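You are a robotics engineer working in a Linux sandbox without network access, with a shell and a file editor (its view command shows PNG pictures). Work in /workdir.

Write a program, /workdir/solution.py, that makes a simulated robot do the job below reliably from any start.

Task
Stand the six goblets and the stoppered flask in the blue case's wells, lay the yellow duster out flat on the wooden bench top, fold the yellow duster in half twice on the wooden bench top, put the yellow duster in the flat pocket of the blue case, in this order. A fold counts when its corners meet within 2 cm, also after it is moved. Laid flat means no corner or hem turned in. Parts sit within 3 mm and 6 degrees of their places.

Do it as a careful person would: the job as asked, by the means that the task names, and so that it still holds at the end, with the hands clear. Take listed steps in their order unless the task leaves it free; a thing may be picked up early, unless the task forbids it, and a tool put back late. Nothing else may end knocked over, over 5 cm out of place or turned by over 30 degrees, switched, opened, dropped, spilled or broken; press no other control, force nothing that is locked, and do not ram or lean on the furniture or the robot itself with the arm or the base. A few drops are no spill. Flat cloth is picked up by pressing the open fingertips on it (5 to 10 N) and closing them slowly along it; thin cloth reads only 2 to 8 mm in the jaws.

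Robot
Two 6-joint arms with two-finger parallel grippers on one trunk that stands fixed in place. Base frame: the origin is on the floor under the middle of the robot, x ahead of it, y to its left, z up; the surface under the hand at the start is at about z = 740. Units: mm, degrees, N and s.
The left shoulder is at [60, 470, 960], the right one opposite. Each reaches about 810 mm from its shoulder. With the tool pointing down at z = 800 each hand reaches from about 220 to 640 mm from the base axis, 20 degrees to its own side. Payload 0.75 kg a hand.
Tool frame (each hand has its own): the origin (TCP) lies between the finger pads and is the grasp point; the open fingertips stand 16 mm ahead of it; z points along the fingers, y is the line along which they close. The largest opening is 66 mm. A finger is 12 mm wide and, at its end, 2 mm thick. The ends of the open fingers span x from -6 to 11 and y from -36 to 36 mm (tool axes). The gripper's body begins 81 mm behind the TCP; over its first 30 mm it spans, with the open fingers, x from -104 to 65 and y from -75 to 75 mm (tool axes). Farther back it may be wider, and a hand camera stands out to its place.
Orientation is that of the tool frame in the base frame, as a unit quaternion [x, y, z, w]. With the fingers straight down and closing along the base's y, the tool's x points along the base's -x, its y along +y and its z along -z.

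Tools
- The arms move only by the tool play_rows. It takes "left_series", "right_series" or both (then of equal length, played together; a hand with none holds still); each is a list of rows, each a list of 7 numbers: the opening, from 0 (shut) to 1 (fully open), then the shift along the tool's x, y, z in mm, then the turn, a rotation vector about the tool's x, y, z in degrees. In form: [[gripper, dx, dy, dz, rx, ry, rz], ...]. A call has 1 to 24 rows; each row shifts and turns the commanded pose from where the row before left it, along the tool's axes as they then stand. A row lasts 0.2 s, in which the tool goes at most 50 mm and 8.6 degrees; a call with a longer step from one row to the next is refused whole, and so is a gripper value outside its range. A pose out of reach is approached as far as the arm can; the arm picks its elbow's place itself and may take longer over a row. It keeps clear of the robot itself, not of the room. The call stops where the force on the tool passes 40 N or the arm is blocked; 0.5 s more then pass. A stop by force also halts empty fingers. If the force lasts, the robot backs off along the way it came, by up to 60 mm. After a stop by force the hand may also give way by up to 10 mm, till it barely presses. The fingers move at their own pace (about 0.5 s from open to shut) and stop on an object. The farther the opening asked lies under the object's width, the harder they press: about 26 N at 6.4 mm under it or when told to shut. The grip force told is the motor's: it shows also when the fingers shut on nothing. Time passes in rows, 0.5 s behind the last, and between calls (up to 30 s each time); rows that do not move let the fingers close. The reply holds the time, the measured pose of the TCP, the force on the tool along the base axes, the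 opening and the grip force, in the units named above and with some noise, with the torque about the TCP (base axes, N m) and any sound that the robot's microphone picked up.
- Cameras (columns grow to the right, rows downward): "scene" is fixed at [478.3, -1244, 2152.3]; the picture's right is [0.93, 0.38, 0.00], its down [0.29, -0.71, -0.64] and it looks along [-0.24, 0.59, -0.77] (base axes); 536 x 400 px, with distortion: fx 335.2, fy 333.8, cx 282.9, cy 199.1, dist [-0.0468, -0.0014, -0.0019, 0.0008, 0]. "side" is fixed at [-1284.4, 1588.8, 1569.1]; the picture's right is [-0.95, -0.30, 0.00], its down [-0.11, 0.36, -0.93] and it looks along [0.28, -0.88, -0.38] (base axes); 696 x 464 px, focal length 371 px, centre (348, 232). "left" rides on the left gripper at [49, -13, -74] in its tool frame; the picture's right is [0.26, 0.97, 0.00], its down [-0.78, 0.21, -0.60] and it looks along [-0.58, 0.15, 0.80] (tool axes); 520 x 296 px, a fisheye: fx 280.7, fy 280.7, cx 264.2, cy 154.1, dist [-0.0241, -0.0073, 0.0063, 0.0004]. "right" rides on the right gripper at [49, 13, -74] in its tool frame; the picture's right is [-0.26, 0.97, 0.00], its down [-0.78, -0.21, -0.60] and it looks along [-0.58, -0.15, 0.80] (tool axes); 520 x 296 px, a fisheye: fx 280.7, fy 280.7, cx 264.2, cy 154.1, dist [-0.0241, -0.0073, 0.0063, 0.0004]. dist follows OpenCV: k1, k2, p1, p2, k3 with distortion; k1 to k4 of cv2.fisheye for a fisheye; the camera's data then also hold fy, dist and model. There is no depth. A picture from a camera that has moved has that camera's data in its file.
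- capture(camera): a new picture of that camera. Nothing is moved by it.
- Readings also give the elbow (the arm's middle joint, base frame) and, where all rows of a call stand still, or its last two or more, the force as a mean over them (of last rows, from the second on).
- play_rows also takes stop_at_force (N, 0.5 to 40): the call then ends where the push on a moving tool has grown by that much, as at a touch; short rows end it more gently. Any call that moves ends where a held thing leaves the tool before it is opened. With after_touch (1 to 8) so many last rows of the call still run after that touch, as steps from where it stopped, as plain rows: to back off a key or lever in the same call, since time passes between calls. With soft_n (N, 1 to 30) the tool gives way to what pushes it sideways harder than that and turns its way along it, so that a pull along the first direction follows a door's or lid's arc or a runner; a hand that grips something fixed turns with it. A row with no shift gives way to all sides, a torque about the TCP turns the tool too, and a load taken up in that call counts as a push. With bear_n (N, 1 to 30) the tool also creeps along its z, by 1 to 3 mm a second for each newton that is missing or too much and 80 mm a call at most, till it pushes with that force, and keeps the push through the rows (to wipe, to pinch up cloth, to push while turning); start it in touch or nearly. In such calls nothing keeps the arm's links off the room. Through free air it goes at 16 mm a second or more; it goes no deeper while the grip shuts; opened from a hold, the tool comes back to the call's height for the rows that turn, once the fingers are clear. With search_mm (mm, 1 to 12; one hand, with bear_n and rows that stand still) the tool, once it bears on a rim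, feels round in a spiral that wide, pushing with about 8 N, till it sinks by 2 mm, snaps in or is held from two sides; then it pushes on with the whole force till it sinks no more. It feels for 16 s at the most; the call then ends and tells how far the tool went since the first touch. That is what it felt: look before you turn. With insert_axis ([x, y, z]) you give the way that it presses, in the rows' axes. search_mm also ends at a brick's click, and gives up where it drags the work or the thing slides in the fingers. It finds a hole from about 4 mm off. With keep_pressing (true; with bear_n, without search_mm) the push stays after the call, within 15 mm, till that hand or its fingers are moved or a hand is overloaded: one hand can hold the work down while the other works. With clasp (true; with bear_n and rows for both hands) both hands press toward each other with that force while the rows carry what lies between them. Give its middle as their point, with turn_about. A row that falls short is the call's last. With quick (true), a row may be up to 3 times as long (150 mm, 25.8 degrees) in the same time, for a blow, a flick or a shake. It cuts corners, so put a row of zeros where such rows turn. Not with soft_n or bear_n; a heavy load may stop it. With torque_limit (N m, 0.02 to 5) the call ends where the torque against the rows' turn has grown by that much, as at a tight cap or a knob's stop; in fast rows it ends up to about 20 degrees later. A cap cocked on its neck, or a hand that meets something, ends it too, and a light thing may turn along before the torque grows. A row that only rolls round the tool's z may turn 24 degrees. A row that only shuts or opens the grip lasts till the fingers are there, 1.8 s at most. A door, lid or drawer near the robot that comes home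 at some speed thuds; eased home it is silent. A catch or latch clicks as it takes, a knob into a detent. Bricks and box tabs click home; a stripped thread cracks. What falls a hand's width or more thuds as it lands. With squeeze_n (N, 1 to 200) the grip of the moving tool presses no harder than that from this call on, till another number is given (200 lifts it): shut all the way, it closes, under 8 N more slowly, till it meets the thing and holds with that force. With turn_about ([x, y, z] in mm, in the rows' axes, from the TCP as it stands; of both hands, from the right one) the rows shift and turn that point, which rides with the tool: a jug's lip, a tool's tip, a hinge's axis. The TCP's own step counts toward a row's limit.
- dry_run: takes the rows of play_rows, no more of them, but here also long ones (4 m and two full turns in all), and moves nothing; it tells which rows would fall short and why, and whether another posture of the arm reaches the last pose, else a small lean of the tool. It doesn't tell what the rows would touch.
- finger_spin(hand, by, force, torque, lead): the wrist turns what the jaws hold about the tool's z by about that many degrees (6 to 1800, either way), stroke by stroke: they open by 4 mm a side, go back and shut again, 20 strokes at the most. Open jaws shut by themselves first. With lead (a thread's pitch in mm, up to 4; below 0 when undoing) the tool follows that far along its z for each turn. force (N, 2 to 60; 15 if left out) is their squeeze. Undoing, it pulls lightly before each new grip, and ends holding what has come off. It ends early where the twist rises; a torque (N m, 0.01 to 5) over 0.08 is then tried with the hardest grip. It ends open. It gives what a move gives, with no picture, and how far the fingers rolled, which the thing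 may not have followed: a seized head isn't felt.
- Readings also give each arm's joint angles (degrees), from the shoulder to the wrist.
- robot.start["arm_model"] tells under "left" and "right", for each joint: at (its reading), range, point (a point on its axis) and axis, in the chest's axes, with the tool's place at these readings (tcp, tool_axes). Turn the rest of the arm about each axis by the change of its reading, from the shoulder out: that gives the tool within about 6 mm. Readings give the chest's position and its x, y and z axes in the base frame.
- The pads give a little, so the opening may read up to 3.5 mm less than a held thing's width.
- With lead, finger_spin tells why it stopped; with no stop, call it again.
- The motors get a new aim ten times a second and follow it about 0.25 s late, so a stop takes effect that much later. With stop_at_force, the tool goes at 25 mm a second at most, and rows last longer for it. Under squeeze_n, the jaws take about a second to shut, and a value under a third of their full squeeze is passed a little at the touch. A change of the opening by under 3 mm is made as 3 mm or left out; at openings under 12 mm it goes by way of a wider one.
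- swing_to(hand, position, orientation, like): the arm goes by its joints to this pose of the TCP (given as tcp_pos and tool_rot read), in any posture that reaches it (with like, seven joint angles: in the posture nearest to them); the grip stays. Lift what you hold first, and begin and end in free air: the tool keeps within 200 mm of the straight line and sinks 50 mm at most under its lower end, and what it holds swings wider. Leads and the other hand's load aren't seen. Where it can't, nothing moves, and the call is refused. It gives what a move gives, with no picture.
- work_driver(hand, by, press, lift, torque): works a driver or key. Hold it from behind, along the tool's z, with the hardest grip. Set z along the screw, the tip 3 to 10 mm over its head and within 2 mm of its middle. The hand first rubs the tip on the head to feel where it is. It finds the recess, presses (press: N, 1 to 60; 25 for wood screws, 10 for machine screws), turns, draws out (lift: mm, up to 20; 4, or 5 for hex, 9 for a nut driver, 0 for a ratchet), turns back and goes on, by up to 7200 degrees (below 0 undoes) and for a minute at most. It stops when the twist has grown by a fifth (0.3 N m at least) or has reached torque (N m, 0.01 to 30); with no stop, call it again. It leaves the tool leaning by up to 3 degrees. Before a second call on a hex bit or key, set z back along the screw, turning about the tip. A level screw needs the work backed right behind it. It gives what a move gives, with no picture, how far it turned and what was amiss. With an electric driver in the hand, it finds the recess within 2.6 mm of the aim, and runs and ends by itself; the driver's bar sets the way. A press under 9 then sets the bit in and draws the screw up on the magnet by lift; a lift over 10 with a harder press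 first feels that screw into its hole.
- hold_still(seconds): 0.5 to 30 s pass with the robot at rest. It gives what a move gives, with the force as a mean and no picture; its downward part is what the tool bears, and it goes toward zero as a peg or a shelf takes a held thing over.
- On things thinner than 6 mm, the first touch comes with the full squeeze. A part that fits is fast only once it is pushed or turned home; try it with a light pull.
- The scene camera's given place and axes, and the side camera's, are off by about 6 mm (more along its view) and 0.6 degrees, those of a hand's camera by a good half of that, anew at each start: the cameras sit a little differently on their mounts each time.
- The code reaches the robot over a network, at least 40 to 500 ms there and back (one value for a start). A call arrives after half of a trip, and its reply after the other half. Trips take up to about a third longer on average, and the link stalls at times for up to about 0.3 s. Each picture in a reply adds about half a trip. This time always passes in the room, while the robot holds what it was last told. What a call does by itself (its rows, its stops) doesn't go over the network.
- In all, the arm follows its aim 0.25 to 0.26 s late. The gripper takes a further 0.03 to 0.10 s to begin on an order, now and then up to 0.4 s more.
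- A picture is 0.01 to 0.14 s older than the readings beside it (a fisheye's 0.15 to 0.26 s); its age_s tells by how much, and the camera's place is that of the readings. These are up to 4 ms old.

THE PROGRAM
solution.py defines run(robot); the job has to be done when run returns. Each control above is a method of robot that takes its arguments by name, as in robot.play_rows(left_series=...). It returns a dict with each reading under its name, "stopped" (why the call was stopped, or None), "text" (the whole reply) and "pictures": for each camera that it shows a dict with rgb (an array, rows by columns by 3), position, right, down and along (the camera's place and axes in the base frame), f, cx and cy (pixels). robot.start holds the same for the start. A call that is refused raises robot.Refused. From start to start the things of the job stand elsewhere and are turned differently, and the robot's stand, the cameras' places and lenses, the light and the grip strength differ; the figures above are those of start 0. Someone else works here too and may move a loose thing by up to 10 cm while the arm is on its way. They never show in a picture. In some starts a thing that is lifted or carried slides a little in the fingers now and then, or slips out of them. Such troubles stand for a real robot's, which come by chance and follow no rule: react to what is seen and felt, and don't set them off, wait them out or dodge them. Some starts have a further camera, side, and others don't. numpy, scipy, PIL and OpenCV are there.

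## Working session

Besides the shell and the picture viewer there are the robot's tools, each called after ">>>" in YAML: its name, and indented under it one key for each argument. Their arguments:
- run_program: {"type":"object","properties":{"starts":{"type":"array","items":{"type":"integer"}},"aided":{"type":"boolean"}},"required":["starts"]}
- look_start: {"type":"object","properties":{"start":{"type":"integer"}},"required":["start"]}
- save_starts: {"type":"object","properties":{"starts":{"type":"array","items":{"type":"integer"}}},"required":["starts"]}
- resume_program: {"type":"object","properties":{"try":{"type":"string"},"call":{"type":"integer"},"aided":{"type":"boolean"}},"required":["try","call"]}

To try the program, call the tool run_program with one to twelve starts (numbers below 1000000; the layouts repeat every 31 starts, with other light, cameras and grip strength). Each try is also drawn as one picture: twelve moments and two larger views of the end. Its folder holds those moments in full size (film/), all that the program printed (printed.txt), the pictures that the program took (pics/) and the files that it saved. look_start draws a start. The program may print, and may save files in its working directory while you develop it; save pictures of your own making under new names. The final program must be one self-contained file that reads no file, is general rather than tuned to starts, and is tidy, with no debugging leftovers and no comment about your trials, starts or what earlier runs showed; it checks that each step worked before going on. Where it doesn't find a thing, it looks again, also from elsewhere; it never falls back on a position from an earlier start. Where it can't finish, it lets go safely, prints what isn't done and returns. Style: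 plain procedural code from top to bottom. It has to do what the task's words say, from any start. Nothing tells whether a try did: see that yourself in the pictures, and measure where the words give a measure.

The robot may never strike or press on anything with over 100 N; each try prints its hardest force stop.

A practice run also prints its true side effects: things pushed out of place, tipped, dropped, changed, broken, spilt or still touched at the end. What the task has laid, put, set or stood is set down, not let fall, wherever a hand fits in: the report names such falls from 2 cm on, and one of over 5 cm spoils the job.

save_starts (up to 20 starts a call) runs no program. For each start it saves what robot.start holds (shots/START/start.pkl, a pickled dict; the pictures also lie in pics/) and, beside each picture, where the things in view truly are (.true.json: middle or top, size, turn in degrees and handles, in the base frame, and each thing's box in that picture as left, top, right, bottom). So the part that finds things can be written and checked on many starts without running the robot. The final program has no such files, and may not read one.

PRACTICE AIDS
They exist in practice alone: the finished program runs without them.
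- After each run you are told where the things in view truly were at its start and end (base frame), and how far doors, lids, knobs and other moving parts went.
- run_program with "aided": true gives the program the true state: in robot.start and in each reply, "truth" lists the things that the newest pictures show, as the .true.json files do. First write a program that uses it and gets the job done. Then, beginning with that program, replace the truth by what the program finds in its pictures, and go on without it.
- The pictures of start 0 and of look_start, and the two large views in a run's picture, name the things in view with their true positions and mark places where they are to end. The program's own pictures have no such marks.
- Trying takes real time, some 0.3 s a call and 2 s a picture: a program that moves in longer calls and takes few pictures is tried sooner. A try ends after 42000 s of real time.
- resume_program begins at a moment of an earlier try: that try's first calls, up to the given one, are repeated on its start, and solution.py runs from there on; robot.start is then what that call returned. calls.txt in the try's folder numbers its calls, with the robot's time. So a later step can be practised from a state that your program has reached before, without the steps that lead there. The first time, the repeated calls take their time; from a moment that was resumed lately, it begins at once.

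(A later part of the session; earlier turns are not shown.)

```bash
cd /workdir && cat src/i_run.py src/f_pack.py; cat v/t1.py; cat dg.sh lq.sh final.py
```

```text
# ---------------------------------------------------------------- the job

def get_ready(robot):
    """Let each arm learn its errors from the case, with the other one out of its way."""
    wake_up(robot)
    for hand in ("right", "left"):
        park(OTHER[hand])
        calibrate(hand)
    park("left")


def let_go_safely():
    """Set down whatever is still held, and take both hands clear."""
    if ARM["right"]["grip"] == 0 and holding():
        lower_by_touch()
    put_duster_down()


def run(robot):
    undone = ["the goblets and the stoppered flask are not all in their wells", "the duster is not folded and in the pocket"]
    try:
        get_ready(robot)
        stand_set()
        undone.pop(0)
        see_to_duster()
        print("The job is done.")
    except Trouble as trouble:
        print("Stopped, because %s. Not done: %s." % (trouble, "; ".join(undone)))
        dev_print("STOPPED", trouble)  #DEV
    try:
        let_go_safely()
    except Trouble as trouble:
        print("The hands are not both clear: %s." % trouble)
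        dev_print("NOT CLEAR", trouble)  #DEV


# ---------------------------------------------------------------- into the pocket

# The way of the clamp beside the corners, from the pocket's middle. Its last stroke draws out a lengthwise pleat.
INTO_POCKET = [(-16, -66, 122), (-12, -50, 102), (-5, -18, 72), (3, 15, 42), (8, 36, 18), (12, 44, 9), (37, 45, 9)]


def turn_square(square):
    """Turn the folded duster by a quarter, pressing near its corners, so that its hems face the bench's end."""
    frame = frame_of(square)
    spot = frame[1] + 58 * unit(frame.mean(0) - frame[1])
    goal = np.array([405, min(spot[1] + 170, bench_end() - 55)])
    if not drag(spot, goal - spot, 180 - lengthwise(frame), opening=44, across=True):
        raise Trouble("the folded duster is out of reach")
    WORLD["folds"] = [0, 90]
    square = resurvey(box_round(goal - 30, 190), 0.25)
    dev_folded("turned", square)  #DEV
    return square


def over_pocket(x, y, height):
    """The left hand's pose over a place in the pocket, leaning as far as the reach needs."""
    spot = carry(WORLD["case"], POCKET_MIDDLE + (x, y, 0))
    for lean in range(20, 80, 2):
        T = sloping(spot, POCKET - BENCH + height, -lean, heading(WORLD["case"][:3, 0]))
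        if reachable("left", shifted(T, 10 * toward(bearing("left", spot)))):
            return T
    return None


def look_into_pocket():
    go("left", overhead(box_round(carry(WORLD["case"], POCKET_MIDDLE), 200), 135), grip=FULL, rest=2)
    view = snap("left")
    refind_case(view)
    return shape_from(bench_map(view, POCKET + 4))


def carry_to_pocket(square, slack):
    """Clamp all layers of the square beside their corners, and bring it to the pocket."""
    look_into_pocket()
    clamp_end(checked_square(turn_square(square), slack + 2), 0.25, 38)
    lay_in_pocket()


def lay_in_pocket():
    """Lift the clamped square and draw it down into the pocket from the right to the left."""
    tip = tip_of("left")[:2]
    lead({"left": [sloping(tip - (0, back), height, lean) for back, height, lean in ((10, 60, -30), (50, 150, -20), (110, 210, -20))]}, speed=14)
    lead({"left": [over_pocket(-10, -55, 190)]}, speed=22, rest=5)
    lead({"left": [over_pocket(*station) for station in INTO_POCKET]}, speed=12, rest=1)
    unclamp()


def in_pocket(slack):
    """Look whether the duster lies wholly in the pocket, with its layers still on one another."""
    shape = look_into_pocket()
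    dev_shape(shape, None, "glance"); dev_folded("PACKED", shape); dev_mark("packed")  #DEV
    dev_print("room", shape and np.r_[POCKET_SIZE / 2 + pocket_places(shape["outline"]).min(0), POCKET_SIZE / 2 - pocket_places(shape["outline"]).max(0)].round())  #DEV
    return (shape is not None and shape["area"] > 0.19 * DUSTER ** 2 and sides_of(frame_of(shape)).max() < DUSTER / 2 + 11 + slack
            and np.all(np.abs(pocket_places(shape["outline"])) < POCKET_SIZE / 2 + 3))


def see_to_duster():
    """Lay the duster out, fold it twice and put it in the pocket; after a mishap, begin again."""
    WORLD["rods"] = [(carry(WORLD["case"], (x, y, POCKET)), carry(WORLD["case"], (x, y, 885 if radius > 20 else 830)), radius + 3)
                     for x, y, radius in WELLS]
    WORLD["folds"] = []          # the headings of the folds that the duster lies in
    park("right")
    for attempt in range(24):
        try:
            shape = iron(find_duster())
            if shape is None:
                continue
            if not lies_flat(shape, min(2 + 0.4 * attempt, 6)):
                dev_print("SPREAD"); dev_budget()  #DEV
                spread(shape, attempt)
                continue
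            dev_report("FLAT"); dev_mark("flat")  #DEV
            slack = 0.4 * max(attempt - 6, 0)
            carry_to_pocket(second_fold(first_fold(shape, slack), slack), slack)
            if in_pocket(slack):
                return
        except Trouble as trouble:
            print("The duster is begun again: %s." % trouble)
            dev_print("MISHAP", trouble); dev_now("mishap")  #DEV
            put_duster_down()
    raise Trouble("the duster has been begun too often")
from prof import *
import solution as S, glob
def setup(r):
    d=load(r)
    for h in ARM: ARM[h].update(d['arm'][h])
    WORLD.clear(); WORLD.update(d['world']); WORLD.setdefault('board',WORLD['case']); WORLD['misses']=[]; return d
def draw(v,things,s=1):
    im=cv2.resize(v['rgb'][:,:,::-1],None,fx=s,fy=s,interpolation=cv2.INTER_CUBIC).copy()
    for t in things:
        _,at,n,g=edges_in_view(v,t['kind'],t['T'])
        for p,k in zip(at,g): cv2.circle(im,tuple(np.rint((p+.5)*s-.5).astype(int)),0 if s<2 else 1,(255,0,0) if k else (255,255,0),-1)
    return im
KIND={'small goblet':'goblet','engraved flask':'flask','flask stopper':'stopper'}
if __name__=="__main__":
  for r in sorted(glob.glob('/workdir/runs/031*')):
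    r=r.split('/')[-1]; d=setup(r); V=[v for v in d['views'] if v.get('tag')=='survey']
    DEV['lines'].clear(); t0=time.time()
    th=find_standing(V); dt=time.time()-t0
    out=[]
    for t in d['extra']:
        if t.get('late') and not t['tilt'] and 'stop' not in t['name']:
            c=[x for x in th if x['kind']==KIND[t['name']] and length((x['T'][:3,3]-t['centre'])[:2])<10]
            out.append("%s %.2f"%((c[0]['T'][:2,3]-t['centre'][:2]).round(1),c[0]['share']) if c else 'MISS')
    print(r,len(th),'%.1fs'%dt,out); print('    rejected',sorted([float(l.split()[-1]) for l in DEV['lines'] if float(l.split()[-1])<=.36])[::-1][:6])
#!/bin/bash
# dg.sh RUN : digest
for r in /workdir/runs/$1*; do echo "== ${r##*/}"; grep -h "SET DONE\|SPREAD\|MISHAP\|FLAT\|TENT\|FOLD\|PACKED\|STOPPED\|NOT CLEAR\|real time\|File\|trouble\|over the edge" $r/log.txt | sed 's/\.0\b//g; s/, /,/g; s/np.float64//g; s/corners \[\[.*\]\] //; s/ {}//; s/area [0-9]* //' | cut -c1-150; done
#!/bin/bash
# lq.sh RUN : terse log of the set phase
grep -v "place \|goblet \[.*\] \[\|flask \[\|travel at\|\] case [0-9]\|resting\|stray\|\] *at \[\| side \|plan -inf\|MARK" /workdir/runs/$1/log.txt | sed 's/array//g; s/  */ /g; s/\[ /[/g; s/\. /  /g; s/\.\]/]/g; s/\.,/,/g; s/  */ /g' | cut -c1-${2:-130}
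# final.py : writes the finished solution.py (no development lines)
import glob, re, subprocess
text = "".join(open(f).read() for f in sorted(glob.glob("src/[a-s]_*.py")))
lines = [l for l in text.splitlines() if "#DEV" not in l]
text = re.sub(r"\n{4,}", "\n\n\n", "\n".join(lines)).strip("\n") + "\n"
assert "dev_" not in text and "DEV" not in text and "truth" not in text
open("solution.py", "w").write(text)
subprocess.run("python3 -c 'import solution'; python3 names.py solution.py; wc solution.py; awk 'length > 140' solution.py | wc -l", shell=True)
```

```bash
cd /workdir && for s in 72 79 80 81 82 91 66; do ./dg.sh 094_start$s; done
```

```text
== 094_start72
[224 421s] SET DONE
[227 427s] SPREAD
[313 616s] SPREAD
[546 1092s] FLAT open 0.98 top 747 sides [270,274,272,272,384,386]
[581 1160s] TENT excess {'left': (8.7),'right': (6.4)} along 4.8
[594 1188s] FOLD1 sides [138,277,136,279] dents [1,4,6,2] open 0.50 APART [4,4]
[652 1323s] FOLD2 sides [139,149,142,144] dents [2,6,6,8] open 0.27 APART [9,12,14,15,18,19]
[653 1325s] MISHAP the corners do not meet after the second fold
[664 1339s] SPREAD
[873 1744s] MISHAP it keeps hanging doubled
[885 1769s] SPREAD
[1069 2209s] over the edge open 0.82 top 763 sides [260,269,218,240,367,326]
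[1079 2230s] FLAT open 0.97 top 750 sides [266,273,264,269,384,374]
[1112 2289s] TENT excess {'left': (8.7),'right': (nan)} along 4.9
[1117 2300s] File "solution.py",line 3226,in run | File "solution.py",line 3303,in main | File "solution.py",line 3086,in run | File "solution.py",lin
[1117 2300s] real time 7104 MB 223 cpu 100
== 094_start79
[261 503s] SET DONE
[264 511s] SPREAD
[347 676s] SPREAD
[690 1326s] MISHAP no two neighbouring corners were found
[705 1358s] SPREAD
[937 1819s] FLAT open 0.95 top 751 sides [270,265,264,264,381,371]
[956 1853s] MISHAP a pinch missed
[991 1926s] FLAT open 0.96 top 752 sides [269,267,267,266,380,376]
[1016 1972s] TENT excess {'left': (-14.5),'right': (-7.9)} along 4.6
[1025 1990s] MISHAP its halves came out unequal
[1127 2207s] over the edge open 0.89 top 755 sides [233,238,264,267,379,319]
[1137 2225s] FLAT open 0.98 top 752 sides [271,269,271,269,381,382]
[1164 2273s] MISHAP a pinch missed
[1178 2303s]  run | File "solution.py",line 3303,in main | File "solution.py",line 3086,in run | File "solution.py",line 2094,in see_to_duster | File 
[1178 2303s] real time 6809 MB 226 cpu 184
== 094_start80
[224 424s] SET DONE
[227 430s] SPREAD
[508 1042s] FLAT open 0.98 top 747 sides [272,270,266,268,386,375]
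[532 1092s] TENT excess {'left': (7.6),'right': (-0.6)} along 2.5
[545 1121s] FOLD1 sides [137,285,138,282] dents [4,11,6,2] open 0.50 APART [9,15]
[602 1251s] FOLD2 sides [140,145,136,137] dents [3,8,5,6] open 0.26 APART [6,8,13,13,16,16]
[638 1350s] PACKED sides [139,137,139,140] dents [4,2,5,7] open 0.26 APART [13,14,16,17,23,25]
[645 1364s] real time 3970 MB 213 cpu 76
== 094_start81
[225 385s] SET DONE
[228 392s] SPREAD
[528 979s] FLAT open 0.96 top 750 sides [267,266,271,265,384,372]
[553 1016s] TENT excess {'left': (3.8),'right': (0.8)} along 4.1
[567 1044s] FOLD1 sides [138,289,137,276] dents [4,8,8,13] open 0.49 APART [12,15]
[568 1045s] MISHAP the corners do not meet after the first fold
[577 1058s] SPREAD
[776 1429s] FLAT open 0.96 top 751 sides [271,272,265,263,384,373]
[800 1462s] TENT excess {'left': (9.5),'right': (-0.6)} along -0
[814 1489s] FOLD1 sides [143,289,143,276] dents [3,9,8,1] open 0.50 APART [9,9]
[815 1490s] MISHAP the corners do not meet after the first fold
[824 1504s] SPREAD
[1267 2308s] run | File "solution.py",line 3303,in main | File "solution.py",line 3086,in run | File "solution.py",line 2094,in see_to_duster | File "
[1267 2308s] real time 7743 MB 222 cpu 119
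== 094_start82
[243 477s] SET DONE
[246 486s] SPREAD
[435 920s] over the edge open 0.84 top 765 sides [266,189,267,273,341,356]
[445 939s] FLAT open 0.97 top 750 sides [268,268,269,274,385,378]
[479 1002s] TENT excess {'left': (10.2),'right': (37.7)} along 14.2
[488 1022s] MISHAP its halves came out unequal
[498 1040s] FLAT open 0.98 top 748 sides [270,272,270,274,387,380]
[532 1109s] TENT excess {'left': (12.9),'right': (9.1)} along -1.8
[541 1130s] MISHAP its halves came out unequal
[551 1147s] FLAT open 0.98 top 747 sides [272,272,269,271,387,380]
[586 1214s] TENT excess {'left': (13.7),'right': (6.7)} along -4.3
[595 1235s] MISHAP its halves came out unequal
[605 1252s] FLAT open 0.98 top 748 sides [272,271,269,267,384,379]
[639 1322s] TENT excess {'left': (-3.8),'right': (-21.8)} along -9.6
[648 1343s] MISHAP its halves came out unequal
[658 1360s] FLAT open 0.97 top 751 sides [273,268,269,265,383,378]
[692 1421s] TENT excess {'left': (-3.4),'right': (-14)} along -4.7
[701 1441s] MISHAP its halves came out unequal
[738 1525s] FLAT open 1 top 748 sides [273,271,270,267,383,382]
[771 1598s] TENT excess {'left': (10.9),'right': (-2.3)} along -2.7
[784 1626s] FOLD1 sides [140,284,139,280] dents [5,6,5,3] open 0.50 APART [7,9]
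[834 1743s] FOLD2 sides [138,142,144,141] dents [3,5,3,3] open 0.26 APART [1,4,4,8,9,9]
[870 1838s] PACKED sides [129,137,128,141] dents [7,2,8,1] open 0.25 APART [2,4,5,7,7,9]
[877 1852s] real time 4959 MB 224 cpu 106
== 094_start91
[237 466s] SET DONE
[241 476s] SPREAD
[436 858s] MISHAP it keeps hanging doubled
[449 890s] SPREAD
[751 1542s] MISHAP no two neighbouring corners were found
[768 1583s] SPREAD
[1010 2117s] over the edge open 0.84 top 749 sides [260,203,273,259,381,311]
[1018 2135s] FLAT open 0.98 top 748 sides [268,266,275,265,382,377]
[1037 2172s] MISHAP a pinch missed
[1092 2301s] ile "solution.py",line 3086,in run | File "solution.py",line 2094,in see_to_duster | File "solution.py",line 1723,in iron | File "solutio
[1092 2301s] real time 7355 MB 220 cpu 116
== 094_start66
[235 422s] SET DONE
[238 428s] SPREAD
[418 785s] over the edge open 0.92 top 751 sides [268,269,242,242,385,329]
[470 894s] over the edge open 0.93 top 750 sides [270,269,248,239,386,331]
[500 951s] over the edge open 0.94 top 753 sides [272,269,249,247,387,340]
[517 991s] SPREAD
[609 1183s] FLAT open 0.97 top 750 sides [266,273,270,263,385,373]
[643 1248s] TENT excess {'left': (6.6),'right': (5.8)} along 4.9
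[657 1277s] FOLD1 sides [140,288,142,278] dents [6,18,5,3] open 0.51 APART [14,33]
[710 1375s] FOLD2 sides [139,150,144,131] dents [2,7,5,8] open 0.26 APART [14,20,22,22,25,33]
[711 1376s] MISHAP the corners do not meet after the second fold
[722 1389s] SPREAD
[903 1787s] over the edge open 0.68 top 760 sides [182,243,269,223,302,317]
[934 1857s] FLAT open 0.97 top 752 sides [256,269,270,265,380,370]
[971 1932s] TENT excess {'left': (6.5),'right': (2.5)} along 5.1
[985 1962s] FOLD1 sides [140,283,141,279] dents [3,11,6,2] open 0.50 APART [4,10]
[1017 2031s] FOLD2 sides [147,145,142,138] dents [3,7,2,1] open 0.26 APART [5,9,11,11,14,19]
[1052 2120s] PACKED sides [129,132,122,144] dents [13,1,4,4] open 0.23 APART [3,7,9,10,10,13]
[1059 2133s] real time 5796 MB 221 cpu 115
```

```bash
cd /workdir && cat src/f_flat.py
```

```text
# ---------------------------------------------------------------- laying the duster out

# Where the hanging duster's lowest corner is to be for each hand to reach it from below.
CORNER_PLACE = {"left": np.array([380.0, -15.0, 1095.0]), "right": np.array([380.0, 80.0, 1110.0])}
FULL_DROP = 275.0                # of the lowest corner under the hand, at least, when that holds the opposite one
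INSET = np.array([64.0, 32.0])   # of a pinch along and from a hem: nearer to the corner, its crease would curl that

# How far the hands are ahead of the lower hem, and how high, while hanging cloth comes to lie on the bench.
LAYING = np.array([(0, 258), (37, 226), (86, 188), (158, 122), (218, 58), (242, 30), (290, 22)])


def take_heap(shape, attempt):
    """Pinch the cloth well inside the place that stands out farthest; after a miss, nearer to its middle."""
    for count in range(4):
        way = shape["outline"][np.argmax(np.linalg.norm(shape["outline"] - shape["middle"], axis=1))] - shape["middle"]
        best = shape["middle"] + max(length(way) - 80 - 20 * count, 0) * unit(way)
        spots = map_points(np.argwhere(shape["patch"])[::53])
        spots = spots[np.argsort([length(spot - best) + 4 * max(26 - depth_in(shape, spot), 0) for spot in spots])]
        poses = (pinch_pose("left", spot, nearest_yaw("left", spot, heading(way) + twist + 45 * attempt + 70 * count))
                 for spot, twist in product(spots[spots[:, 0] > BENCH_EDGE + 22], (0, 45, 90)))
        T = next((T for T in poses if T is not None), None)
        if T is None:
            raise Trouble("the duster lies out of reach")
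        if pinch("left", T):
            return
        let_go(["left"])
        shape = find_duster()
    raise Trouble("the pinches missed")


def open_square(shape, crease):
    """Undo the second fold, which runs along `crease`: lift the upper half, and draw the strip out on the bench."""
    for _ in range(3):
        yaw = nearest_yaw("left", free_middle(), crease)
        T = pinch_pose("left", shape["middle"], yaw)
        if T is None or shape["area"] > 0.31 * DUSTER ** 2 or sides_of(frame_of(shape)).max() > 0.7 * DUSTER:
            break
        if pinch("left", T):
            lead({"left": [raised("left", T, 250)]})
            lead({"left": [leaning("left", free_middle() + (ahead - 130) * toward(crease + 90)[:2], height, yaw)
                           for ahead, height in [(0, 270), *(0.85 * LAYING)]]})
        let_go(["left"])
        shape = find_duster()
        dev_folded("opened", shape)  #DEV
    return shape


def take_upper_layer(strip):
    """Pinch the once folded duster on its middle line, where the lower layer lies flat and so stays behind."""
    frame = frame_of(strip)
    along = unit(max(frame[1] - frame[0], frame[2] - frame[1], key=length))
    spots = [strip["middle"] + side * off * along for off in (70, 50, 30, 0) for side in (1, -1)]
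    poses = (pinch_pose("left", spot, nearest_yaw("left", spot, heading(along) + 90)) for spot in spots if depth_in(strip, spot) > 55)
    T = next((T for T in poses if T is not None), None)
    return T is not None and pinch("left", T)


def take_duster(shape, attempt):
    """Get the duster to hang open from the left hand, undoing the folds that it has been given."""
    folds, WORLD["folds"] = WORLD["folds"], []
    if len(folds) > 1:
        shape = open_square(shape, folds[1])
    if not (folds and take_upper_layer(shape)):
        take_heap(shape, attempt)


def swing_paths(hand, T, q):
    """Paths that bring this hand from T, under the other one, to its side with the cloth between them; or None."""
    other, apart = OTHER[hand], tip_of(OTHER[hand]) - carry(T, FINGERTIP)
    span, y = length(apart) - 20, board_side() + 30
    lower = wheel(T, held_at(hand, (320, y) if hand == "right" else (350, y + span), 400, -90 * SIDE[hand]))
    yaws = (-50, np.interp(span, (200, 300), (0, -90))) if other == "left" else (60, 90)
    roll, upper = stance(tool(other))[5] if other == "right" else 0, []
    for P, k in zip(lower, np.linspace(0, 1, len(lower) + 1)[1:]):
        tip = carry(P, FINGERTIP) + span * unit((1 - k) * unit(apart) + k * SIDE[other] * np.array([0.1, 1, 0]))
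        held = held_at(other, tip[:2], min(tip[2], tip_of(other)[2]) - BENCH, np.interp(k, (0, 1), yaws))
        upper.append(rolled(held, (1 - k) * roll))
    paths = {hand: joint_path(hand, lower, q), other: None if any(P is None for P in upper) else joint_path(other, upper)}
    return None if None in paths.values() else paths


def facing(hand, hold, normal, asides, tilts):
    """Poses that come at a place of hanging cloth from below with a finger on each face, and how awkward each is."""
    for aside, tilt in product(asides, tilts):
        yaw = bearing(hand, hold) - SIDE[hand] * aside
        x, y, z = aimed(yaw, tilt).T @ normal
        for roll in {wrapped(2 * heading((y, -x))) / 2 + flip for flip in (0, 180, -180)}:
            if abs(roll) < 125:
                yield 40 * abs(z) - tilt / 2 + abs(roll) / 4 + abs(aside - 50) / 5, tool_at(hold, yaw, tilt, roll)


def corner_grips(hand, tip, hems):
    hold = tip + 28 * unit(unit(hems[0] + hems[1]) + 0.7 * UP)
    return [(cost, T, FULL) for cost, T in facing(hand, hold, unit(np.cross(*hems)), (40, 50, 60), range(150, 99, -10))]


def leeway(T, opening, sheet):
    """By how much fingers that come to T miss the cloth, with the part at their tips between them and the rest outside."""
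    x, y, z = np.moveaxis(carry(inverse(T), sheet.reshape(-1, 3)).reshape(sheet.shape) - FINGERTIP, -1, 0)
    own = np.abs(HEM - HEM[(x * x + y * y / 4 + z * z).min(0).argmin()]) < 45
    beside = np.maximum(np.maximum(0.44 * z - 6 - x, x - 6 + 0.25 * z), z)
    room = np.where(own, opening / 2 - np.abs(y), np.abs(y) - opening / 2 - np.clip(2 - 0.38 * z, 2, 27))
    return min(np.maximum(room, beside).min(), 18 - np.hypot(x, z + 10)[:, own].min(), 14)


def hem_grips(hand, tip, outlines, top):
    """Grips on one hem of the hanging duster, a hand's width from its lowest corner."""
    fits, grips = fit_cone(outlines, tip, top), []
    sheets = fits[:, None] + np.arange(0, 61, 12)[:, None, None] * unit(top - fits)[:, None]
    for k in np.flatnonzero((np.abs(HEM) > 65) & (np.abs(HEM) < 115)):
        hem, up = fits[0], unit(top - fits[0, k])
        normal, seen = unit(np.cross(hem[k + 1] - hem[k - 1], up)), min(backing(hem[k], outlines, tip), 3)
        for aside in (-6, 0, 6) if seen > 1 else ():
            poses = facing(hand, hem[k] + 27 * up + aside * normal, normal, (25, 40, 55, 70), range(160, 109, -10))
            for (cost, T), opening in product(poses, (36, 52)):
                room = np.mean([leeway(T, opening, sheet) for sheet in sheets])
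                if room > 2:
                    grips.append((cost / 8 - room - 3 * seen + abs(abs(HEM[k]) - 95) / 8, T, opening))
    return grips


def clamp_plan(hand, grips):
    """For the best of these grips that the arm can make: its opening, the way there, and the swing after it."""
    for _, T, opening in sorted(grips, key=lambda grip: grip[0]):
        before = shifted(T, -100 * T[:3, 2])
        path = joint_path(hand, wheel(tool(hand), before) + line(before, T, 14))
        if path and min(q[4] for q in path) > 15 and clearance(hand, before, FULL) > 20:
            swing = swing_paths(hand, T, path[-1])
            if swing:
                dev_print("clamp", hand, stance(T).round(), "cost", round(_, 1), "of", round(min(g[0] for g in grips), 1), "opening", opening); DEV["grip"] = T, opening  #DEV
                return opening, path, swing
    return None


def take_lowest(hand, by_corner, by_hem=False):
    """With the duster hanging from the other hand, clamp its lowest corner or a hem beside it, and bring the hands level.

    Tells whether the clamp is on a hem."""
    other, place = OTHER[hand], CORNER_PLACE[hand]
    top = place + (325 if by_corner else 260) * UP
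    lead({other: [raised(other, tool(other), max(BENCH + 380 - tip_of(other)[2], 0))]}, speed=28)
    for attempt in range(5):
        top[2], twist = min(top[2], 1440), (0, 30, -30)[attempt % 3]
        poses = (held_at(other, top[:2], top[2] - BENCH - lower, -50 * SIDE[other] + twist) for lower in range(0, 120, 15))
        T = next((T for T in poses if T is not None), None)
        lead({other: [rolled(T, 2 * twist if other == "right" else 0)]}, speed=25, rest=8)
        corner = lowest_corner(hand, tip_of(other), place[2], FULL_DROP if by_corner and attempt < 3 else 60)
        if not corner:
            top[2] += 40 * (-1) ** attempt
            continue
        tip, hems, outlines = corner
        by_hem = by_hem and attempt < 3
        plan = clamp_plan(hand, hem_grips(hand, tip, outlines, tip_of(other)) if by_hem else corner_grips(hand, tip, hems))
        if not plan:
            top += np.clip(place - tip, -60, 60)
            continue
        opening, way, swing = plan
        set_grip(hand, opening)
        if not follow({hand: way}, rest=2) and clamp(hand):
            dev_print("clamped", ARM[hand]["width"], "span", round(length(tip_of(other) - tip_of(hand))), "corners in tool", sorted(carry(inverse(tool(hand)), dev_now()).round().tolist(), key=length)[:2])  #DEV
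            if follow(swing) or not all(map(holds_cloth, ARM)):
                raise Trouble("the hands could not be brought level")
            return by_hem
        set_grip(hand, opening)
        follow({hand: way[::-1]})
    raise Trouble("the hanging duster's lowest corner was missed")


def trailing_corner(shape):
    """The right angle that fits the draped duster's near end: misfit, heading of its hem toward the right hand, and tip."""
    points = shape["outline"][~shape["doubtful"] & (shape["outline"][:, 0] > BENCH_EDGE + 6)]
    points, fits = points[np.linalg.norm(points - points[np.argmin(points @ toward(-15)[:2])], axis=1) < 110], []
    for angle in range(-93, -20, 3):
        local = points @ turn(2, angle)[:2, :2]
        fits.append(((local - local.min(0)).min(1).mean(), angle, turn(2, angle)[:2, :2] @ local.min(0)))
    return min(fits, key=lambda fit: fit[0])


def take_third_corner(span):
    """The duster hangs doubled between opposite corners: draw it onto the bench over the near edge, and move the left
    hand to the upper of the two corners that trail. Tells whether it holds there."""
    y = board_side() + 45
    stations = [(200, 300, 225, 300), (200, 150, 225, 150), (300, 135, 330, 125), (400, 60, 490, 45)]
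    lead({"right": [held_at("right", (x, y), height, 85) for x, height, _, _ in stations],
          "left": [held_at("left", (far, y + np.sqrt((span - 12) ** 2 - (far - x) ** 2)), height, -90) for x, _, far, height in stations]}, speed=22)
    dev_now("draped")  #DEV
    let_go(["left"], rise=110)
    lead({"right": [held_at("right", (428, y - 30), 70, 85)]})         # this takes up the hem's slack and makes room
    for inset in (INSET, INSET + 14):
        shape = shape_from(glance(box_round((BENCH_EDGE + 95, y + 165), 210), twist=45))
        dev_shape(shape, None, "glance")  #DEV
        if shape is None or shape["doubtful"].mean() > 0.9:
            return False
        misfit, angle, tip = trailing_corner(shape)
        dev_print("apex", tip.round(), angle, "slack", round(misfit, 1)); dev_report("")  #DEV
        spot = tip + turn(2, angle)[:2, :2] @ inset
        poses = (pinch_pose("left", spot, angle + off, tilt) for off, tilt in product((0, -7, 7, 14), (0, 8, 14, 20)))
        T = next((T for T in poses if T is not None and min(hands_apart("left", raised("left", T, up)) for up in range(0, 180, 34)) > 18), None)
        dev_print("third", spot.round(), T is not None and stance(T).round(), round(depth_in(shape, spot)))  #DEV
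        if misfit > 5 or T is None or depth_in(shape, spot) < 22 or spot[0] < BENCH_EDGE + 25:
            return False
        if pinch("left", T):
            return True
        let_go(["left"], rise=110)
    return False


def held_line(span, x, height, aside=0.0):
    y = board_side() + np.interp(x, (300, 550), (55, 42)) + aside
    return {"right": held_at("right", (x, y), height, 88, 34 if span < 225 else 10),
            "left": held_at("left", (x, y + span), height, -90)}


def sweep(stations, span, speed=20.0):
    """Lead the held hem through stations (x, height, and perhaps a shift to the left) in one smooth move."""
    lines = [held_line(span, *station) for station in stations]
    lead({hand: [poses[hand] for poses in lines] for hand in ARM}, speed)


def hang():
    """Lift the duster clear of the bench with both hands and draw it taut; returns the span."""
    span = length(tip_of("left") - tip_of("right")) - 15
    sweep([(340, 200), (340, 330)], span)
    return stretch()


def lay_flat():
    """Hang the duster by the two held corners and draw it down flat toward the robot."""
    span = length(tip_of("left") - tip_of("right"))
    start = next((x for x in range(540, 400, -4) if all(held_line(span, x, h)["right"] is not None for h in (300, 258))), 400)
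    sweep([(start, 300)], span)
    play({hand: still_rows(hand, 4) for hand in ARM})
    sweep([(max(start - ahead, 225), height) for ahead, height in LAYING], span)
    let_go(list(ARM))


def spread(shape, attempt):
    """Hand over hand, get hold of two neighbouring corners, and lay the duster out by them.

    Held by a corner and by a hem beside the opposite one, it hangs doubled with a third corner standing out alone."""
    take_duster(shape, attempt)
    take_lowest("right", False)
    by_hem, spans = True, []
    for _ in range(7):
        let_go(["left"], rise=40)
        park("left")
        dev_mark("corner")  #DEV
        if take_lowest("left", True, by_hem):
            if take_third_corner(stretch()) and 0.58 * DUSTER < hang() < 0.9 * DUSTER:
                dev_now("hung")  #DEV
                lay_flat()
                return park("right")
            by_hem = False       # from this hold it would hang the same way again
        else:
            spans.append(length(tip_of("left") - tip_of("right")))
            if len(spans) > 1 and max(spans[-2:]) < 0.81 * DUSTER:
                raise Trouble("it keeps hanging doubled")
            let_go(["right"], rise=40)
            park("right")
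            take_lowest("right", True)
            by_hem = True
    raise Trouble("no two neighbouring corners were found")


def sides_of(frame):
    return np.linalg.norm(np.roll(frame, -1, 0) - frame, axis=1)


def dents_of(shape, frame):
    """How far the outline stays short of each corner of its frame."""
    return np.array([np.linalg.norm(shape["outline"] - corner, axis=1).min() for corner in frame])


def lies_flat(shape, slack=0.0):
    """Whether the outline is a full square, with no corner or hem missing."""
    frame = frame_of(shape)
    hollow = max(cv2.pointPolygonTest(frame.astype(np.float32), tuple(point), True) for point in shape["outline"][::4])
    dev_print("flat?", round(shape["area"]), "sides", sides_of(frame).round(), "dents", dents_of(shape, frame).round(1), "hollow", round(hollow, 1), "doubt", shape["doubtful"].sum())  #DEV
    return (shape["area"] > 0.955 * DUSTER ** 2 - 150 * slack and sides_of(frame).min() > DUSTER - 11 - slack / 2
            and max(dents_of(shape, frame).max(), hollow) < 7.5 + slack)


def full_square(shape):
    """The square of the duster's size that holds its outline and touches most of it: its middle and its axes."""
    points, fits = shape["outline"][::3], []
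    for angle in range(90):
        axes = turn(2, angle)[:2, :2]
        local = points @ axes
        for middle in product(*zip(local.min(0) + DUSTER / 2, local.max(0) - DUSTER / 2)):
            inside = DUSTER / 2 - np.abs(local - middle).max(1)
            fits.append((np.exp(-(inside / 3) ** 2).sum() - np.sum(inside < -8), axes @ middle, axes))
    return max(fits, key=lambda fit: fit[0])[1:]


def tuck_of(shape, count):
    """The middle of the duster's full square, the way from there to the largest part that is tucked under, its depth,
    and how far from the middle it ends."""
    middle, axes = full_square(shape)
    rim = box_round((0, 0), DUSTER) @ axes.T
    lack = np.array([max(-depth_in(shape, middle + point), 0) for point in rim])
    if lack.max() < 7:
        return middle, axes @ toward(90 * count + 45)[:2], 0, 0.68 * DUSTER
    part = (np.linalg.norm(rim - rim[lack.argmax()], axis=1) < 190) & (lack > 0.3 * lack.max())
    folds = shape["outline"][cdist(middle + rim[part], shape["outline"]).argmin(1)] - middle
    way = unit(lack[part] @ (rim[part] - folds))
    dev_print("lack", round(lack.max()), "at", rim[lack.argmax()].round(), "way", round(heading(way)), "ends", round(np.min((2 * folds - rim[part]) @ way)))  #DEV
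    return middle, way, lack.max(), np.min((2 * folds - rim[part]) @ way)


def scrape(shape, way, end):
    """Let what is turned in hang over the bench's near edge, and draw it back so that the edge unfolds it."""
    middle, axes = full_square(shape)
    home = np.array([BENCH_EDGE + 12 + np.max((shape["outline"] - middle) @ way), board_side() + 250])
    for _ in range(4):
        swivel = np.clip(wrapped(180 - heading(way)), -60, 60)
        if abs(swivel) < 20 and middle[0] < home[0] + 45:
            break
        slide(shape, home + (abs(swivel) > 59) * np.array([60, 0]) - middle, swivel)
        shape = survey(box_round(home, 340))
        if shape is None:
            return
        before, (middle, axes) = heading(axes[:, 0]), full_square(shape)
        way = turn(2, swivel + wrapped(4 * (heading(axes[:, 0]) - before - swivel)) / 4)[:2, :2] @ way
    reach, held = DUSTER / 2 * np.abs(way @ axes).sum(), max(end - 82, -100)
    out = reach - held - 28
    back = max(out - np.interp(reach, (0.55 * DUSTER, 0.7 * DUSTER), (30, 100)), 30)     # what then hangs cannot pull the rest down
    spot, edge = middle + held * way, np.array([BENCH_EDGE + 28, np.clip(middle[1], home[1] - 40, home[1] + 120)])
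    dev_print("scrape out", round(out), "back", round(back), "held", round(held))  #DEV
    if drag(spot, edge - spot, wrapped(180 - heading(way)), opening=44, back=back):
        dev_now("over the edge")  #DEV
        drag(edge + (back + held + reach / 2, 0), np.array([out - back + 30, 0]))


def iron(shape):
    """Draw the duster along the bench, away from whatever is tucked under, till it lies flat or gets no better."""
    areas, pulls = [], []
    while shape is not None and shape["area"] > 0.62 * DUSTER ** 2 and not lies_flat(shape, min(0.4 * len(areas), 2)):
        areas.append(shape["area"])
        if len(areas) > 14 or len(areas) > 7 and max(areas[-7:]) < max(areas[:-7]) + 400:
            break
        middle, way, depth, end = tuck_of(shape, len(areas))
        if end > -35 and sum(way @ pulled > 0.75 and areas[-1] < area + 1000 for pulled, area in pulls) > 1:
            scrape(shape, way, end)
            pulls, middle = [], free_middle()
        else:
            stroke = -np.clip(2.2 * depth + 25, 70, 165) * way
            low = (BENCH_EDGE - 10, board_side() + 15) - shape["outline"].min(0)
            high = (680, board_side() + 570) - shape["outline"].max(0)
            shift = np.clip(stroke, low, high)
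            if shift @ unit(stroke) < min(0.7 * length(stroke), 70):       # too near the bench's edge or the board
                shift = np.clip(-1.2 * stroke, low, high)
            pulls.append((way, areas[-1]))
            slide(shape, shift, 0)
            middle = middle + shift
        shape = survey(box_round(middle, 340))
        dev_report("ironed")  #DEV
    return shape


def find_duster():
    """Map the duster wherever it lies on the bench."""
    for offset in ((30, 0), (220, 50), (30, 250), (30, -280)):
        shape = survey(box_round(free_middle() + offset, 380))
        if shape is not None:
            return shape
    raise Trouble("the duster was not found on the bench")
```

```bash
cd /workdir && cat src/f_fold.py; grep -n "^def \|^[A-Z_]* = " src/e_cloth.py
```

```text
# ---------------------------------------------------------------- folding

# As LAYING, for cloth that hangs doubled.
HALF_LAYING = np.array([(0, 138), (24, 114), (60, 86), (104, 48), (130, 18), (144, 8)])
GAIN = 5.0                       # the half that comes to lie on top reaches so much farther there
CREEP = {"left": 0.0, "right": 1.5}      # of the fingertips, forward, as they press


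def resurvey(points, share):
    """Map the duster again; it has to cover about this share of its full size."""
    shape = survey(points)
    if shape is None or not 0.86 * share < shape["area"] / DUSTER ** 2 < 1.17 * share:
        raise Trouble("the duster does not lie as it should")
    return shape


def lengthwise(frame):
    """The heading of the frame's near and far sides."""
    return heading(frame[3] + frame[2] - frame[0] - frame[1])


def middle_pinch(hand, spot, inward):
    """A pinch just inside a side hem, with its pleat across that hem; None if out of reach."""
    poses = (pinch_pose(hand, spot + inset * inward, heading(inward) + off)
             for off, inset in product((0, -5, 5, -10, 10), (14, 22, 30, 9)))
    return next((T for T in poses if T is not None), None)


def hems_beside(hand, inward):
    """How far the near and the far hem lie from a hand's fingertips, by its own camera; nan where it cannot tell."""
    view, reaches = snap(hand), []
    view["tag"] = "hems"; view["dots"] = []  #DEV
    score, (r, g, _) = yellowness_on_bench(view), np.moveaxis(cv2.blur(view["image"], (3, 3)), -1, 0)
    score[(r < 85) | (score < 1) & (r < 1.1 * g)] = np.nan       # neither cloth nor wood
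    ahead, aside = np.meshgrid(np.arange(-6, 150, 3.0), np.arange(50, 190.0), indexing="ij")
    for side in (-1, 1):
        outward = toward(heading(inward) + 90 * side * SIDE[hand])
        grid = np.r_[tip_of(hand)[:2], BENCH + 1] + ahead[..., None] * np.r_[inward, 0] + aside[..., None] * outward
        seen = sample(score, project(view, grid), np.nan)
        edge = (seen[:, :-6] > 1) & (seen[:, 3:-3] < 1) & (seen[:, 6:] < 1) & (grid[:, :-6, 0] > BENCH_EDGE + 7)
        along, off = ahead[edge.any(1), 0], (aside[:, :-6] * edge).max(1)[edge.any(1)] + 0.5
        view["dots"] += list(np.r_[tip_of(hand)[:2], BENCH + 1] + along[:, None] * np.r_[inward, 0] + off[:, None] * outward)  #DEV
        near = np.abs(off - np.percentile((aside * (seen > 1)).max(1), 90)) < 12
        if np.sum(near) < 8:
            reaches.append(np.nan)
            continue
        slope = np.polyfit(along[near], off[near], 1)[0] * min(np.ptp(along[near]) / 120, 1) ** 2
        reaches.append(np.median((off - slope * along)[near]))
        dev_print("  hem", side, np.sum(near), "from", along[near].min(), "to", along[near].max(), "slope", round(np.degrees(slope), 1), "at", round(reaches[-1], 1))  #DEV
    dev_hems(hand, inward, reaches)  #DEV
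    return np.array(reaches)


def aim_at_middle(hand, T, inward, size):
    """Look from just above the pinch T, and shift it till the cloth reaches equally far on both its sides."""
    go(hand, raised(hand, T, 150), grip=FULL)
    go(hand, raised(hand, T, 85), rest=2)
    near, far = hems_beside(hand, inward)
    forward, tip = toward(heading(inward) + 90 * SIDE[hand])[:2], carry(T, FINGERTIP)[:2]
    halves = [half for half in (far - size / 2, size / 2 - near) if not np.isnan(half)]
    shift = np.mean(halves) + (tip_of(hand)[:2] - tip) @ forward - CREEP[hand] if halves else 0.0
    shift += ARM[hand].get("aim beyond", 0)
    dev_print("aim", hand, "shift", round(shift, 1), "extra", 2 * CREEP[hand], "size", round(size), round(near + far, 1))  #DEV
    poses = (pinch_pose(hand, tip + np.clip(shift, -16, 16) * forward + deeper * inward, stance(T)[3] + off)
             for off, deeper in product((0, -5, 5, -10), (0, 4, -4, 8)))
    return next((P for P in poses if P is not None), None)


def folding_place(yaw):
    """Where the flat duster's middle is to lie for the right hand to reach the middle of its right hem."""
    y = board_side() + 56
    for x in range(395, 295, -5):
        if pinch_pose("right", (x + 25, y), yaw) is not None:
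            return np.array([x, y]) + 122 * toward(yaw)[:2]
    raise Trouble("the right hand cannot reach the bench beside the case")


def take_middles(shape):
    """Slide the flat duster to where both hands reach it, and pinch the middles of its side hems.

    Returns how far its far hem lies to the left of its near one."""
    yaw = 86
    goal = folding_place(yaw)
    for _ in range(8):
        frame = frame_of(shape)
        frame = np.roll(frame, -int(np.argmin([abs(wrapped(heading(frame[k - 1] - frame[k]) - yaw)) for k in range(4)])), 0)
        whole = frame[[0, 3], 0].min() > BENCH_EDGE - 5
        size, ahead = sides_of(frame)[[0, 2]].mean() if whole else DUSTER - 3, unit(frame[1] + frame[2] - frame[0] - frame[3])
        leftward = unit(frame[2] - frame[1] + whole * (frame[3] - frame[0]))
        skew, poses = 0.6 * DUSTER * ahead @ leftward, {}
        for hand, corner in (("right", frame[1]), ("left", frame[2])):
            poses[hand] = middle_pinch(hand, corner - size / 2 * ahead, -SIDE[hand] * leftward)
        dev_print("frame", frame.round().tolist(), "goal", goal.round(), "skew", round(skew, 1)); dev_report("")  #DEV
        for hand in ("right", "left"):
            if all(T is not None for T in poses.values()):
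                poses[hand] = aim_at_middle(hand, poses[hand], -SIDE[hand] * leftward, size)
        if all(T is not None for T in poses.values()):
            press_on("right", poses["right"])        # so that the other pinch does not shift the cloth under it
            if not (pinch("left", poses["left"]) and gather("right", poses["right"])):
                raise Trouble("a pinch missed")
            dev_now("pinched")  #DEV
            return skew
        park("right")
        slide(shape, goal - frame.mean(0), yaw - lengthwise(frame))
        shape = resurvey(box_round(goal, 330), 0.95)
    raise Trouble("the flat duster could not be slid within both hands' reach")


def check_halves(skew, slack):
    """Lift the pinched duster like a tent and see whether its corners would meet; if not, set it down again.

    Returns how far to the left the upper half would come to lie."""
    start = {hand: tool(hand) for hand in ARM}
    forward = np.array([max(335 - min(tip_of(hand)[0] for hand in ARM), 0), 0, 0])
    lead({hand: [raised(hand, shifted(T, forward), height) for height in (20, 40)] for hand, T in start.items()}, speed=12, rest=3)
    dev_now("tent")  #DEV
    leftward = unit((tip_of("left") - tip_of("right"))[:2])
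    excess = {hand: np.diff(hems_beside(hand, -SIDE[hand] * leftward))[0] + GAIN for hand in ARM}
    skew += 0.55 * np.nan_to_num(excess["right"] - excess["left"])
    dev_print("TENT excess", {h: round(e, 1) for h, e in excess.items()}, "along", round(skew, 1))  #DEV
    if any(np.hypot((more - 3) / 9.5, (skew - 1.5) / 11) > 1 + slack / 10 for more in excess.values()):
        for hand, more in excess.items():
            ARM[hand]["aim beyond"] = np.clip(ARM[hand].get("aim beyond", 0) + np.clip(np.nan_to_num(more - 3) / 4, -3, 3), -6, 6)
        ahead = np.array([leftward[1], -leftward[0], 0])
        lead({hand: [shifted(T, forward + 4 * UP - 38 * ahead)] for hand, T in start.items()}, speed=12)
        middle = (tip_of("left") + tip_of("right"))[:2] / 2
        let_go(list(ARM))
        park("right")
        drag(middle + 85 * ahead[:2], 130 * ahead[:2], across=True)
        raise Trouble("its halves came out unequal")
    return skew


def first_fold(shape, slack):
    """Lift the duster by its middle line till both halves hang together, and lay them down."""
    skew = check_halves(take_middles(shape), slack)
    WORLD["folds"] = [90]
    lead({hand: [raised(hand, tool(hand), 110)] for hand in ARM}, speed=14)
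    span, drift = length(tip_of("left") - tip_of("right")), np.clip(4 * skew, 0, 32)
    sweep([(436, 170, drift)], span - 5)
    span = stretch() - 10
    dev_print("skew", round(skew, 1), "drift", round(drift)); dev_now("hanging"); dev_mark("fold1up")  #DEV
    # Drawn down a little sideways, the upper half comes to lie that way on the lower one.
    sweep([(436 - ahead, height, drift * (1 - ahead / HALF_LAYING[-1, 0])) for ahead, height in HALF_LAYING], span, speed=14)
    let_go(list(ARM))
    park("right")
    strip = resurvey(box_round((360, board_side() + 180), 300), 0.5)
    dev_folded("FOLD1", strip); dev_mark("fold1")  #DEV
    if np.any(sides_of(frame_of(strip)) > np.tile([DUSTER / 2 + 6, DUSTER + 10.5], 2) + slack):
        raise Trouble("the corners do not meet after the first fold")
    return strip


def bench_end():
    """How far to the left the bench reaches: there the colour of its wood ends."""
    for y in (520, 620, 420) if "bench end" not in WORLD else ():
        go("left", overhead(box_round((420, y), 300), 90), grip=FULL, rest=2)
        view = snap("left")
        r, _, b = np.moveaxis(view["image"] + 8, -1, 0)
        warmth = np.where(ARM["left"]["fingers"] | grown(yellowness(view) > 0.6, 3), np.nan, np.log(r / b))
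        warmth = sample(warmth.astype(np.float32), project(view, level_grid(280, 520, y - 150, y + 250, BENCH, 1.0)), np.nan)
        steps = np.ma.masked_invalid(cv2.blur(warmth[:, :-8] - warmth[:, 8:], (5, 1)))
        step = np.where(steps.count(0) > 60, np.ma.median(steps, 0).filled(0), 0)
        dev_print("bench end", y - 146 + step.argmax(), step.max(), view["T"][:3, 3].round(), "board says", carry(WORLD["board"], [-45, 727, 0])[1])  #DEV
        if step.max() > 0.1 and steps.count(0)[max(step.argmax() - 6, 0):step.argmax() + 7].min() > 60:
            WORLD["bench end"] = y - 146.0 + step.argmax()
            break
    if "bench end" not in WORLD:
        raise Trouble("the bench's left end was not found")
    return WORLD["bench end"]


def sloping(spot, height, lean, yaw=0.0):
    """The left hand's pose with its fingers leaning to the left (or right) and closing in that plane."""
    R = turn(2, yaw) @ turn(0, lean) @ aimed(0)
    return pose(np.array([spot[0], spot[1], BENCH + height]) - R @ FINGERTIP, R)


def from_outside(spot, height, yaw=0.0):
    """The left hand's pose for reaching in over the bench's end, as level as the arm can hold it."""
    poses = [sloping(spot, height, -lean, yaw) for lean in range(56, 30, -4)]
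    return next((T for T in poses if reachable("left", shifted(T, (0, 45, 0)))), poses[-1])


def felt_end():
    """Where the left fingertips meet the bench's end; the camera may see it some millimetres off."""
    if "felt end" not in WORLD:
        T = from_outside((390, bench_end() + 16), -14)
        go("left", shifted(T, (0, 20, 90)), grip=0)
        move("left", T, speed=20)
        play({"left": still_rows("left", 14)}, bear_n=2, insert_axis=(-T[1, :3]).tolist())
        WORLD["felt end"] = np.clip(tip_of("left")[1] - 1, bench_end() - 12, bench_end() + 12)
        dev_print("felt", tip_of("left").round(1), "seen", bench_end(), ARM["left"]["force"])  #DEV
        trace("left", line(tool("left"), T) + line(T, shifted(T, (0, 20, 90))))
    return WORLD["felt end"]


def slide_to_end(shape, share, size, overhang):
    """Draw the folded duster, `size` long, along the bench till its left side sticks out over the bench's end."""
    for _ in range(8):
        frame = frame_of(shape)
        along = toward(lengthwise(frame))[:2]
        if frame[:, 1].max() > bench_end():      # what droops looks shorter than it is
            frame[2:] += (size - (frame[2:].mean(0) - frame[:2].mean(0)) @ along) * along
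        end = frame[2:].mean(0)
        shift, swivel = np.array([np.clip(end[0], 345, 395), bench_end() + overhang]) - end, 90 - lengthwise(frame)
        dev_print("to end", shift.round(), round(swivel), "size", round(size))  #DEV
        if -5 < shift[1] < 5 and abs(swivel) < 5 and abs(shift[0]) < 15:
            return frame
        if shift[1] > 150:
            shift = shift * min(1, 170 / length(shift), (shift[1] - 40) / shift[1])
        arm = -58 * along if shift[1] > 0 else -(size - 40) * along
        drag(end + arm, shift + turn(2, swivel)[:2, :2] @ arm - arm, swivel, across=True)
        shape = resurvey(frame + shift, share)
    raise Trouble("the folded duster could not be slid to the bench's end")


def clamp_end(shape, share, inset):
    """Slide the folded duster to the bench's end, and clamp what sticks out `inset` from its far corner.

    The lower finger comes up under the cloth, which may droop, and stays there while the jaws shut."""
    size = min(sides_of(frame_of(shape))[[1, 3]].mean(), DUSTER if share > 0.3 else DUSTER / 2 + 8)
    end = felt_end()
    for overhang in (23, 18, 27, 21):
        frame = slide_to_end(shape, share, size, overhang)
        dev_folded("at end", shape, frame); WORLD["frame"] = frame; dev_mark("atend%d" % round(1 / share))  #DEV
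        outward = np.r_[unit(frame[2] - frame[1]), 0]
        yaw = heading(outward) - 90
        spot = frame[2] + inset * unit(frame[3] - frame[2])
        T = from_outside(spot + (end + 2 - spot[1]) * outward[:2], 1, yaw)
        widths, upper = np.linspace(FULL, 0, 8), T[:3, 1] * np.sign(T[2, 1])
        closing = [shifted(T, width / 2 * upper) for width in widths]
        low = shifted(closing[0], 1.5 * outward + (12 - FULL * upper[2]) * UP)
        before = shifted(low, 55 * outward + 12 * UP)
        go("left", shifted(before, 110 * UP), grip=FULL)
        trace("left", line(tool("left"), before) + line(before, low, 14) + line(low, closing[0], 12), rest=1)
        trace("left", closing, grips=widths, rest=3)
        dev_print("clamp tip", tip_of("left").round(1), ARM["left"]["width"], ARM["left"]["force"], stance(T).round()); dev_now("clamped")  #DEV
        if holds_cloth("left") and ARM["left"]["width"] < 2.5 + 1.4 / share:       # thicker cloth is bunched
            return frame, stance(T)[4]
        unclamp()
        drag(frame[:2].mean(0) + 40 * outward[:2], -60 * outward[:2], across=True)
        shape = resurvey(frame - 60 * outward[:2], share)
    raise Trouble("the clamp at the bench's end missed")


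def unclamp():
    set_grip("left", 16)
    T = tool("left")
    trace("left", line(T, shifted(T, -45 * T[:3, 2]), 9))
    lead({"left": [raised("left", tool("left"), 60)]})


def checked_square(square, slack):
    """Layers that do not lie on one another make a side of the twice folded duster too long or short, or notch a corner."""
    frame = frame_of(square)
    if max(*np.abs(sides_of(frame) - DUSTER / 2), *dents_of(square, frame)) > 10 + slack:
        raise Trouble("the corners do not meet after the second fold")
    return square


def second_fold(strip, slack):
    """Clamp one end of the strip and carry it over to the other end, corners onto corners."""
    frame, lean = clamp_end(strip, 0.5, 52)
    way, tip = unit(frame[1] + 3.5 * unit(frame[0] - frame[1]) - frame[2]), tip_of("left")[:2]
    beyond = 23.2 + 0.3 * (tip - frame[2]) @ way        # the drooping end is seen less surely than its usual length is known
    yaw, reach = heading(way) + 90, ((frame[1] - tip) @ way - beyond) / 2 - (felt_end() - bench_end())
    lead({"left": [sloping(tip + reach * (1 - np.cos(a)) * way, 4 + 4 * a / np.pi + 0.88 * reach * np.sin(a) ** 1.4,
                           (50 + lean) * a / np.pi - lean, yaw) for a in np.linspace(0, np.pi, 29)[1:]]}, speed=30, rest=1)
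    unclamp()
    WORLD["folds"] = [90, 0]
    square = resurvey(box_round(frame.mean(0) + 70 * way, 190), 0.25)
    dev_folded("FOLD2", square); dev_mark("fold2")  #DEV
    return checked_square(square, slack)
5:DUSTER = 278.0                   # length of its sides
6:PINCH_OPENING = 36.0
7:POCKET_MIDDLE = np.array([-60.5, 0.0, POCKET])       # in the case's frame
8:POCKET_SIZE = np.array([181.0, 192.0])
11:def tip_of(hand):
15:def nearest_yaw(hand, spot, pleat):
21:def tool_at(tip, yaw, tilt, roll=0.0):
26:def rolled(T, angle):
30:def stance(T):
37:def wheel(A, B):
42:def tips_at(hand, spot, height, yaw, tilt=0.0):
51:def leaning(hand, spot, height, yaw):
61:def held_at(hand, spot, height, yaw, tilt=34.0):
76:def board_side():
81:def holds_cloth(hand):
85:def lead(tracks, speed=20.0, **options):
104:def pocket_places(points):
109:def pinch_pose(hand, spot, yaw, tilt=0.0):
118:def downward(T, force):
122:def press_on(hand, T):
132:def gather(hand, T):
145:def pinch(hand, T):
150:def let_go(hands, rise=70.0):
157:def drag(spot, shift, swivel=0.0, opening=56.0, across=False, back=0.0):
179:def slide(shape, shift, swivel):
191:def stretch():
206:def clamp(hand):
212:def free_middle():
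217:def point_down(hand):
227:def withdraw(hand):
237:def put_duster_down():
```

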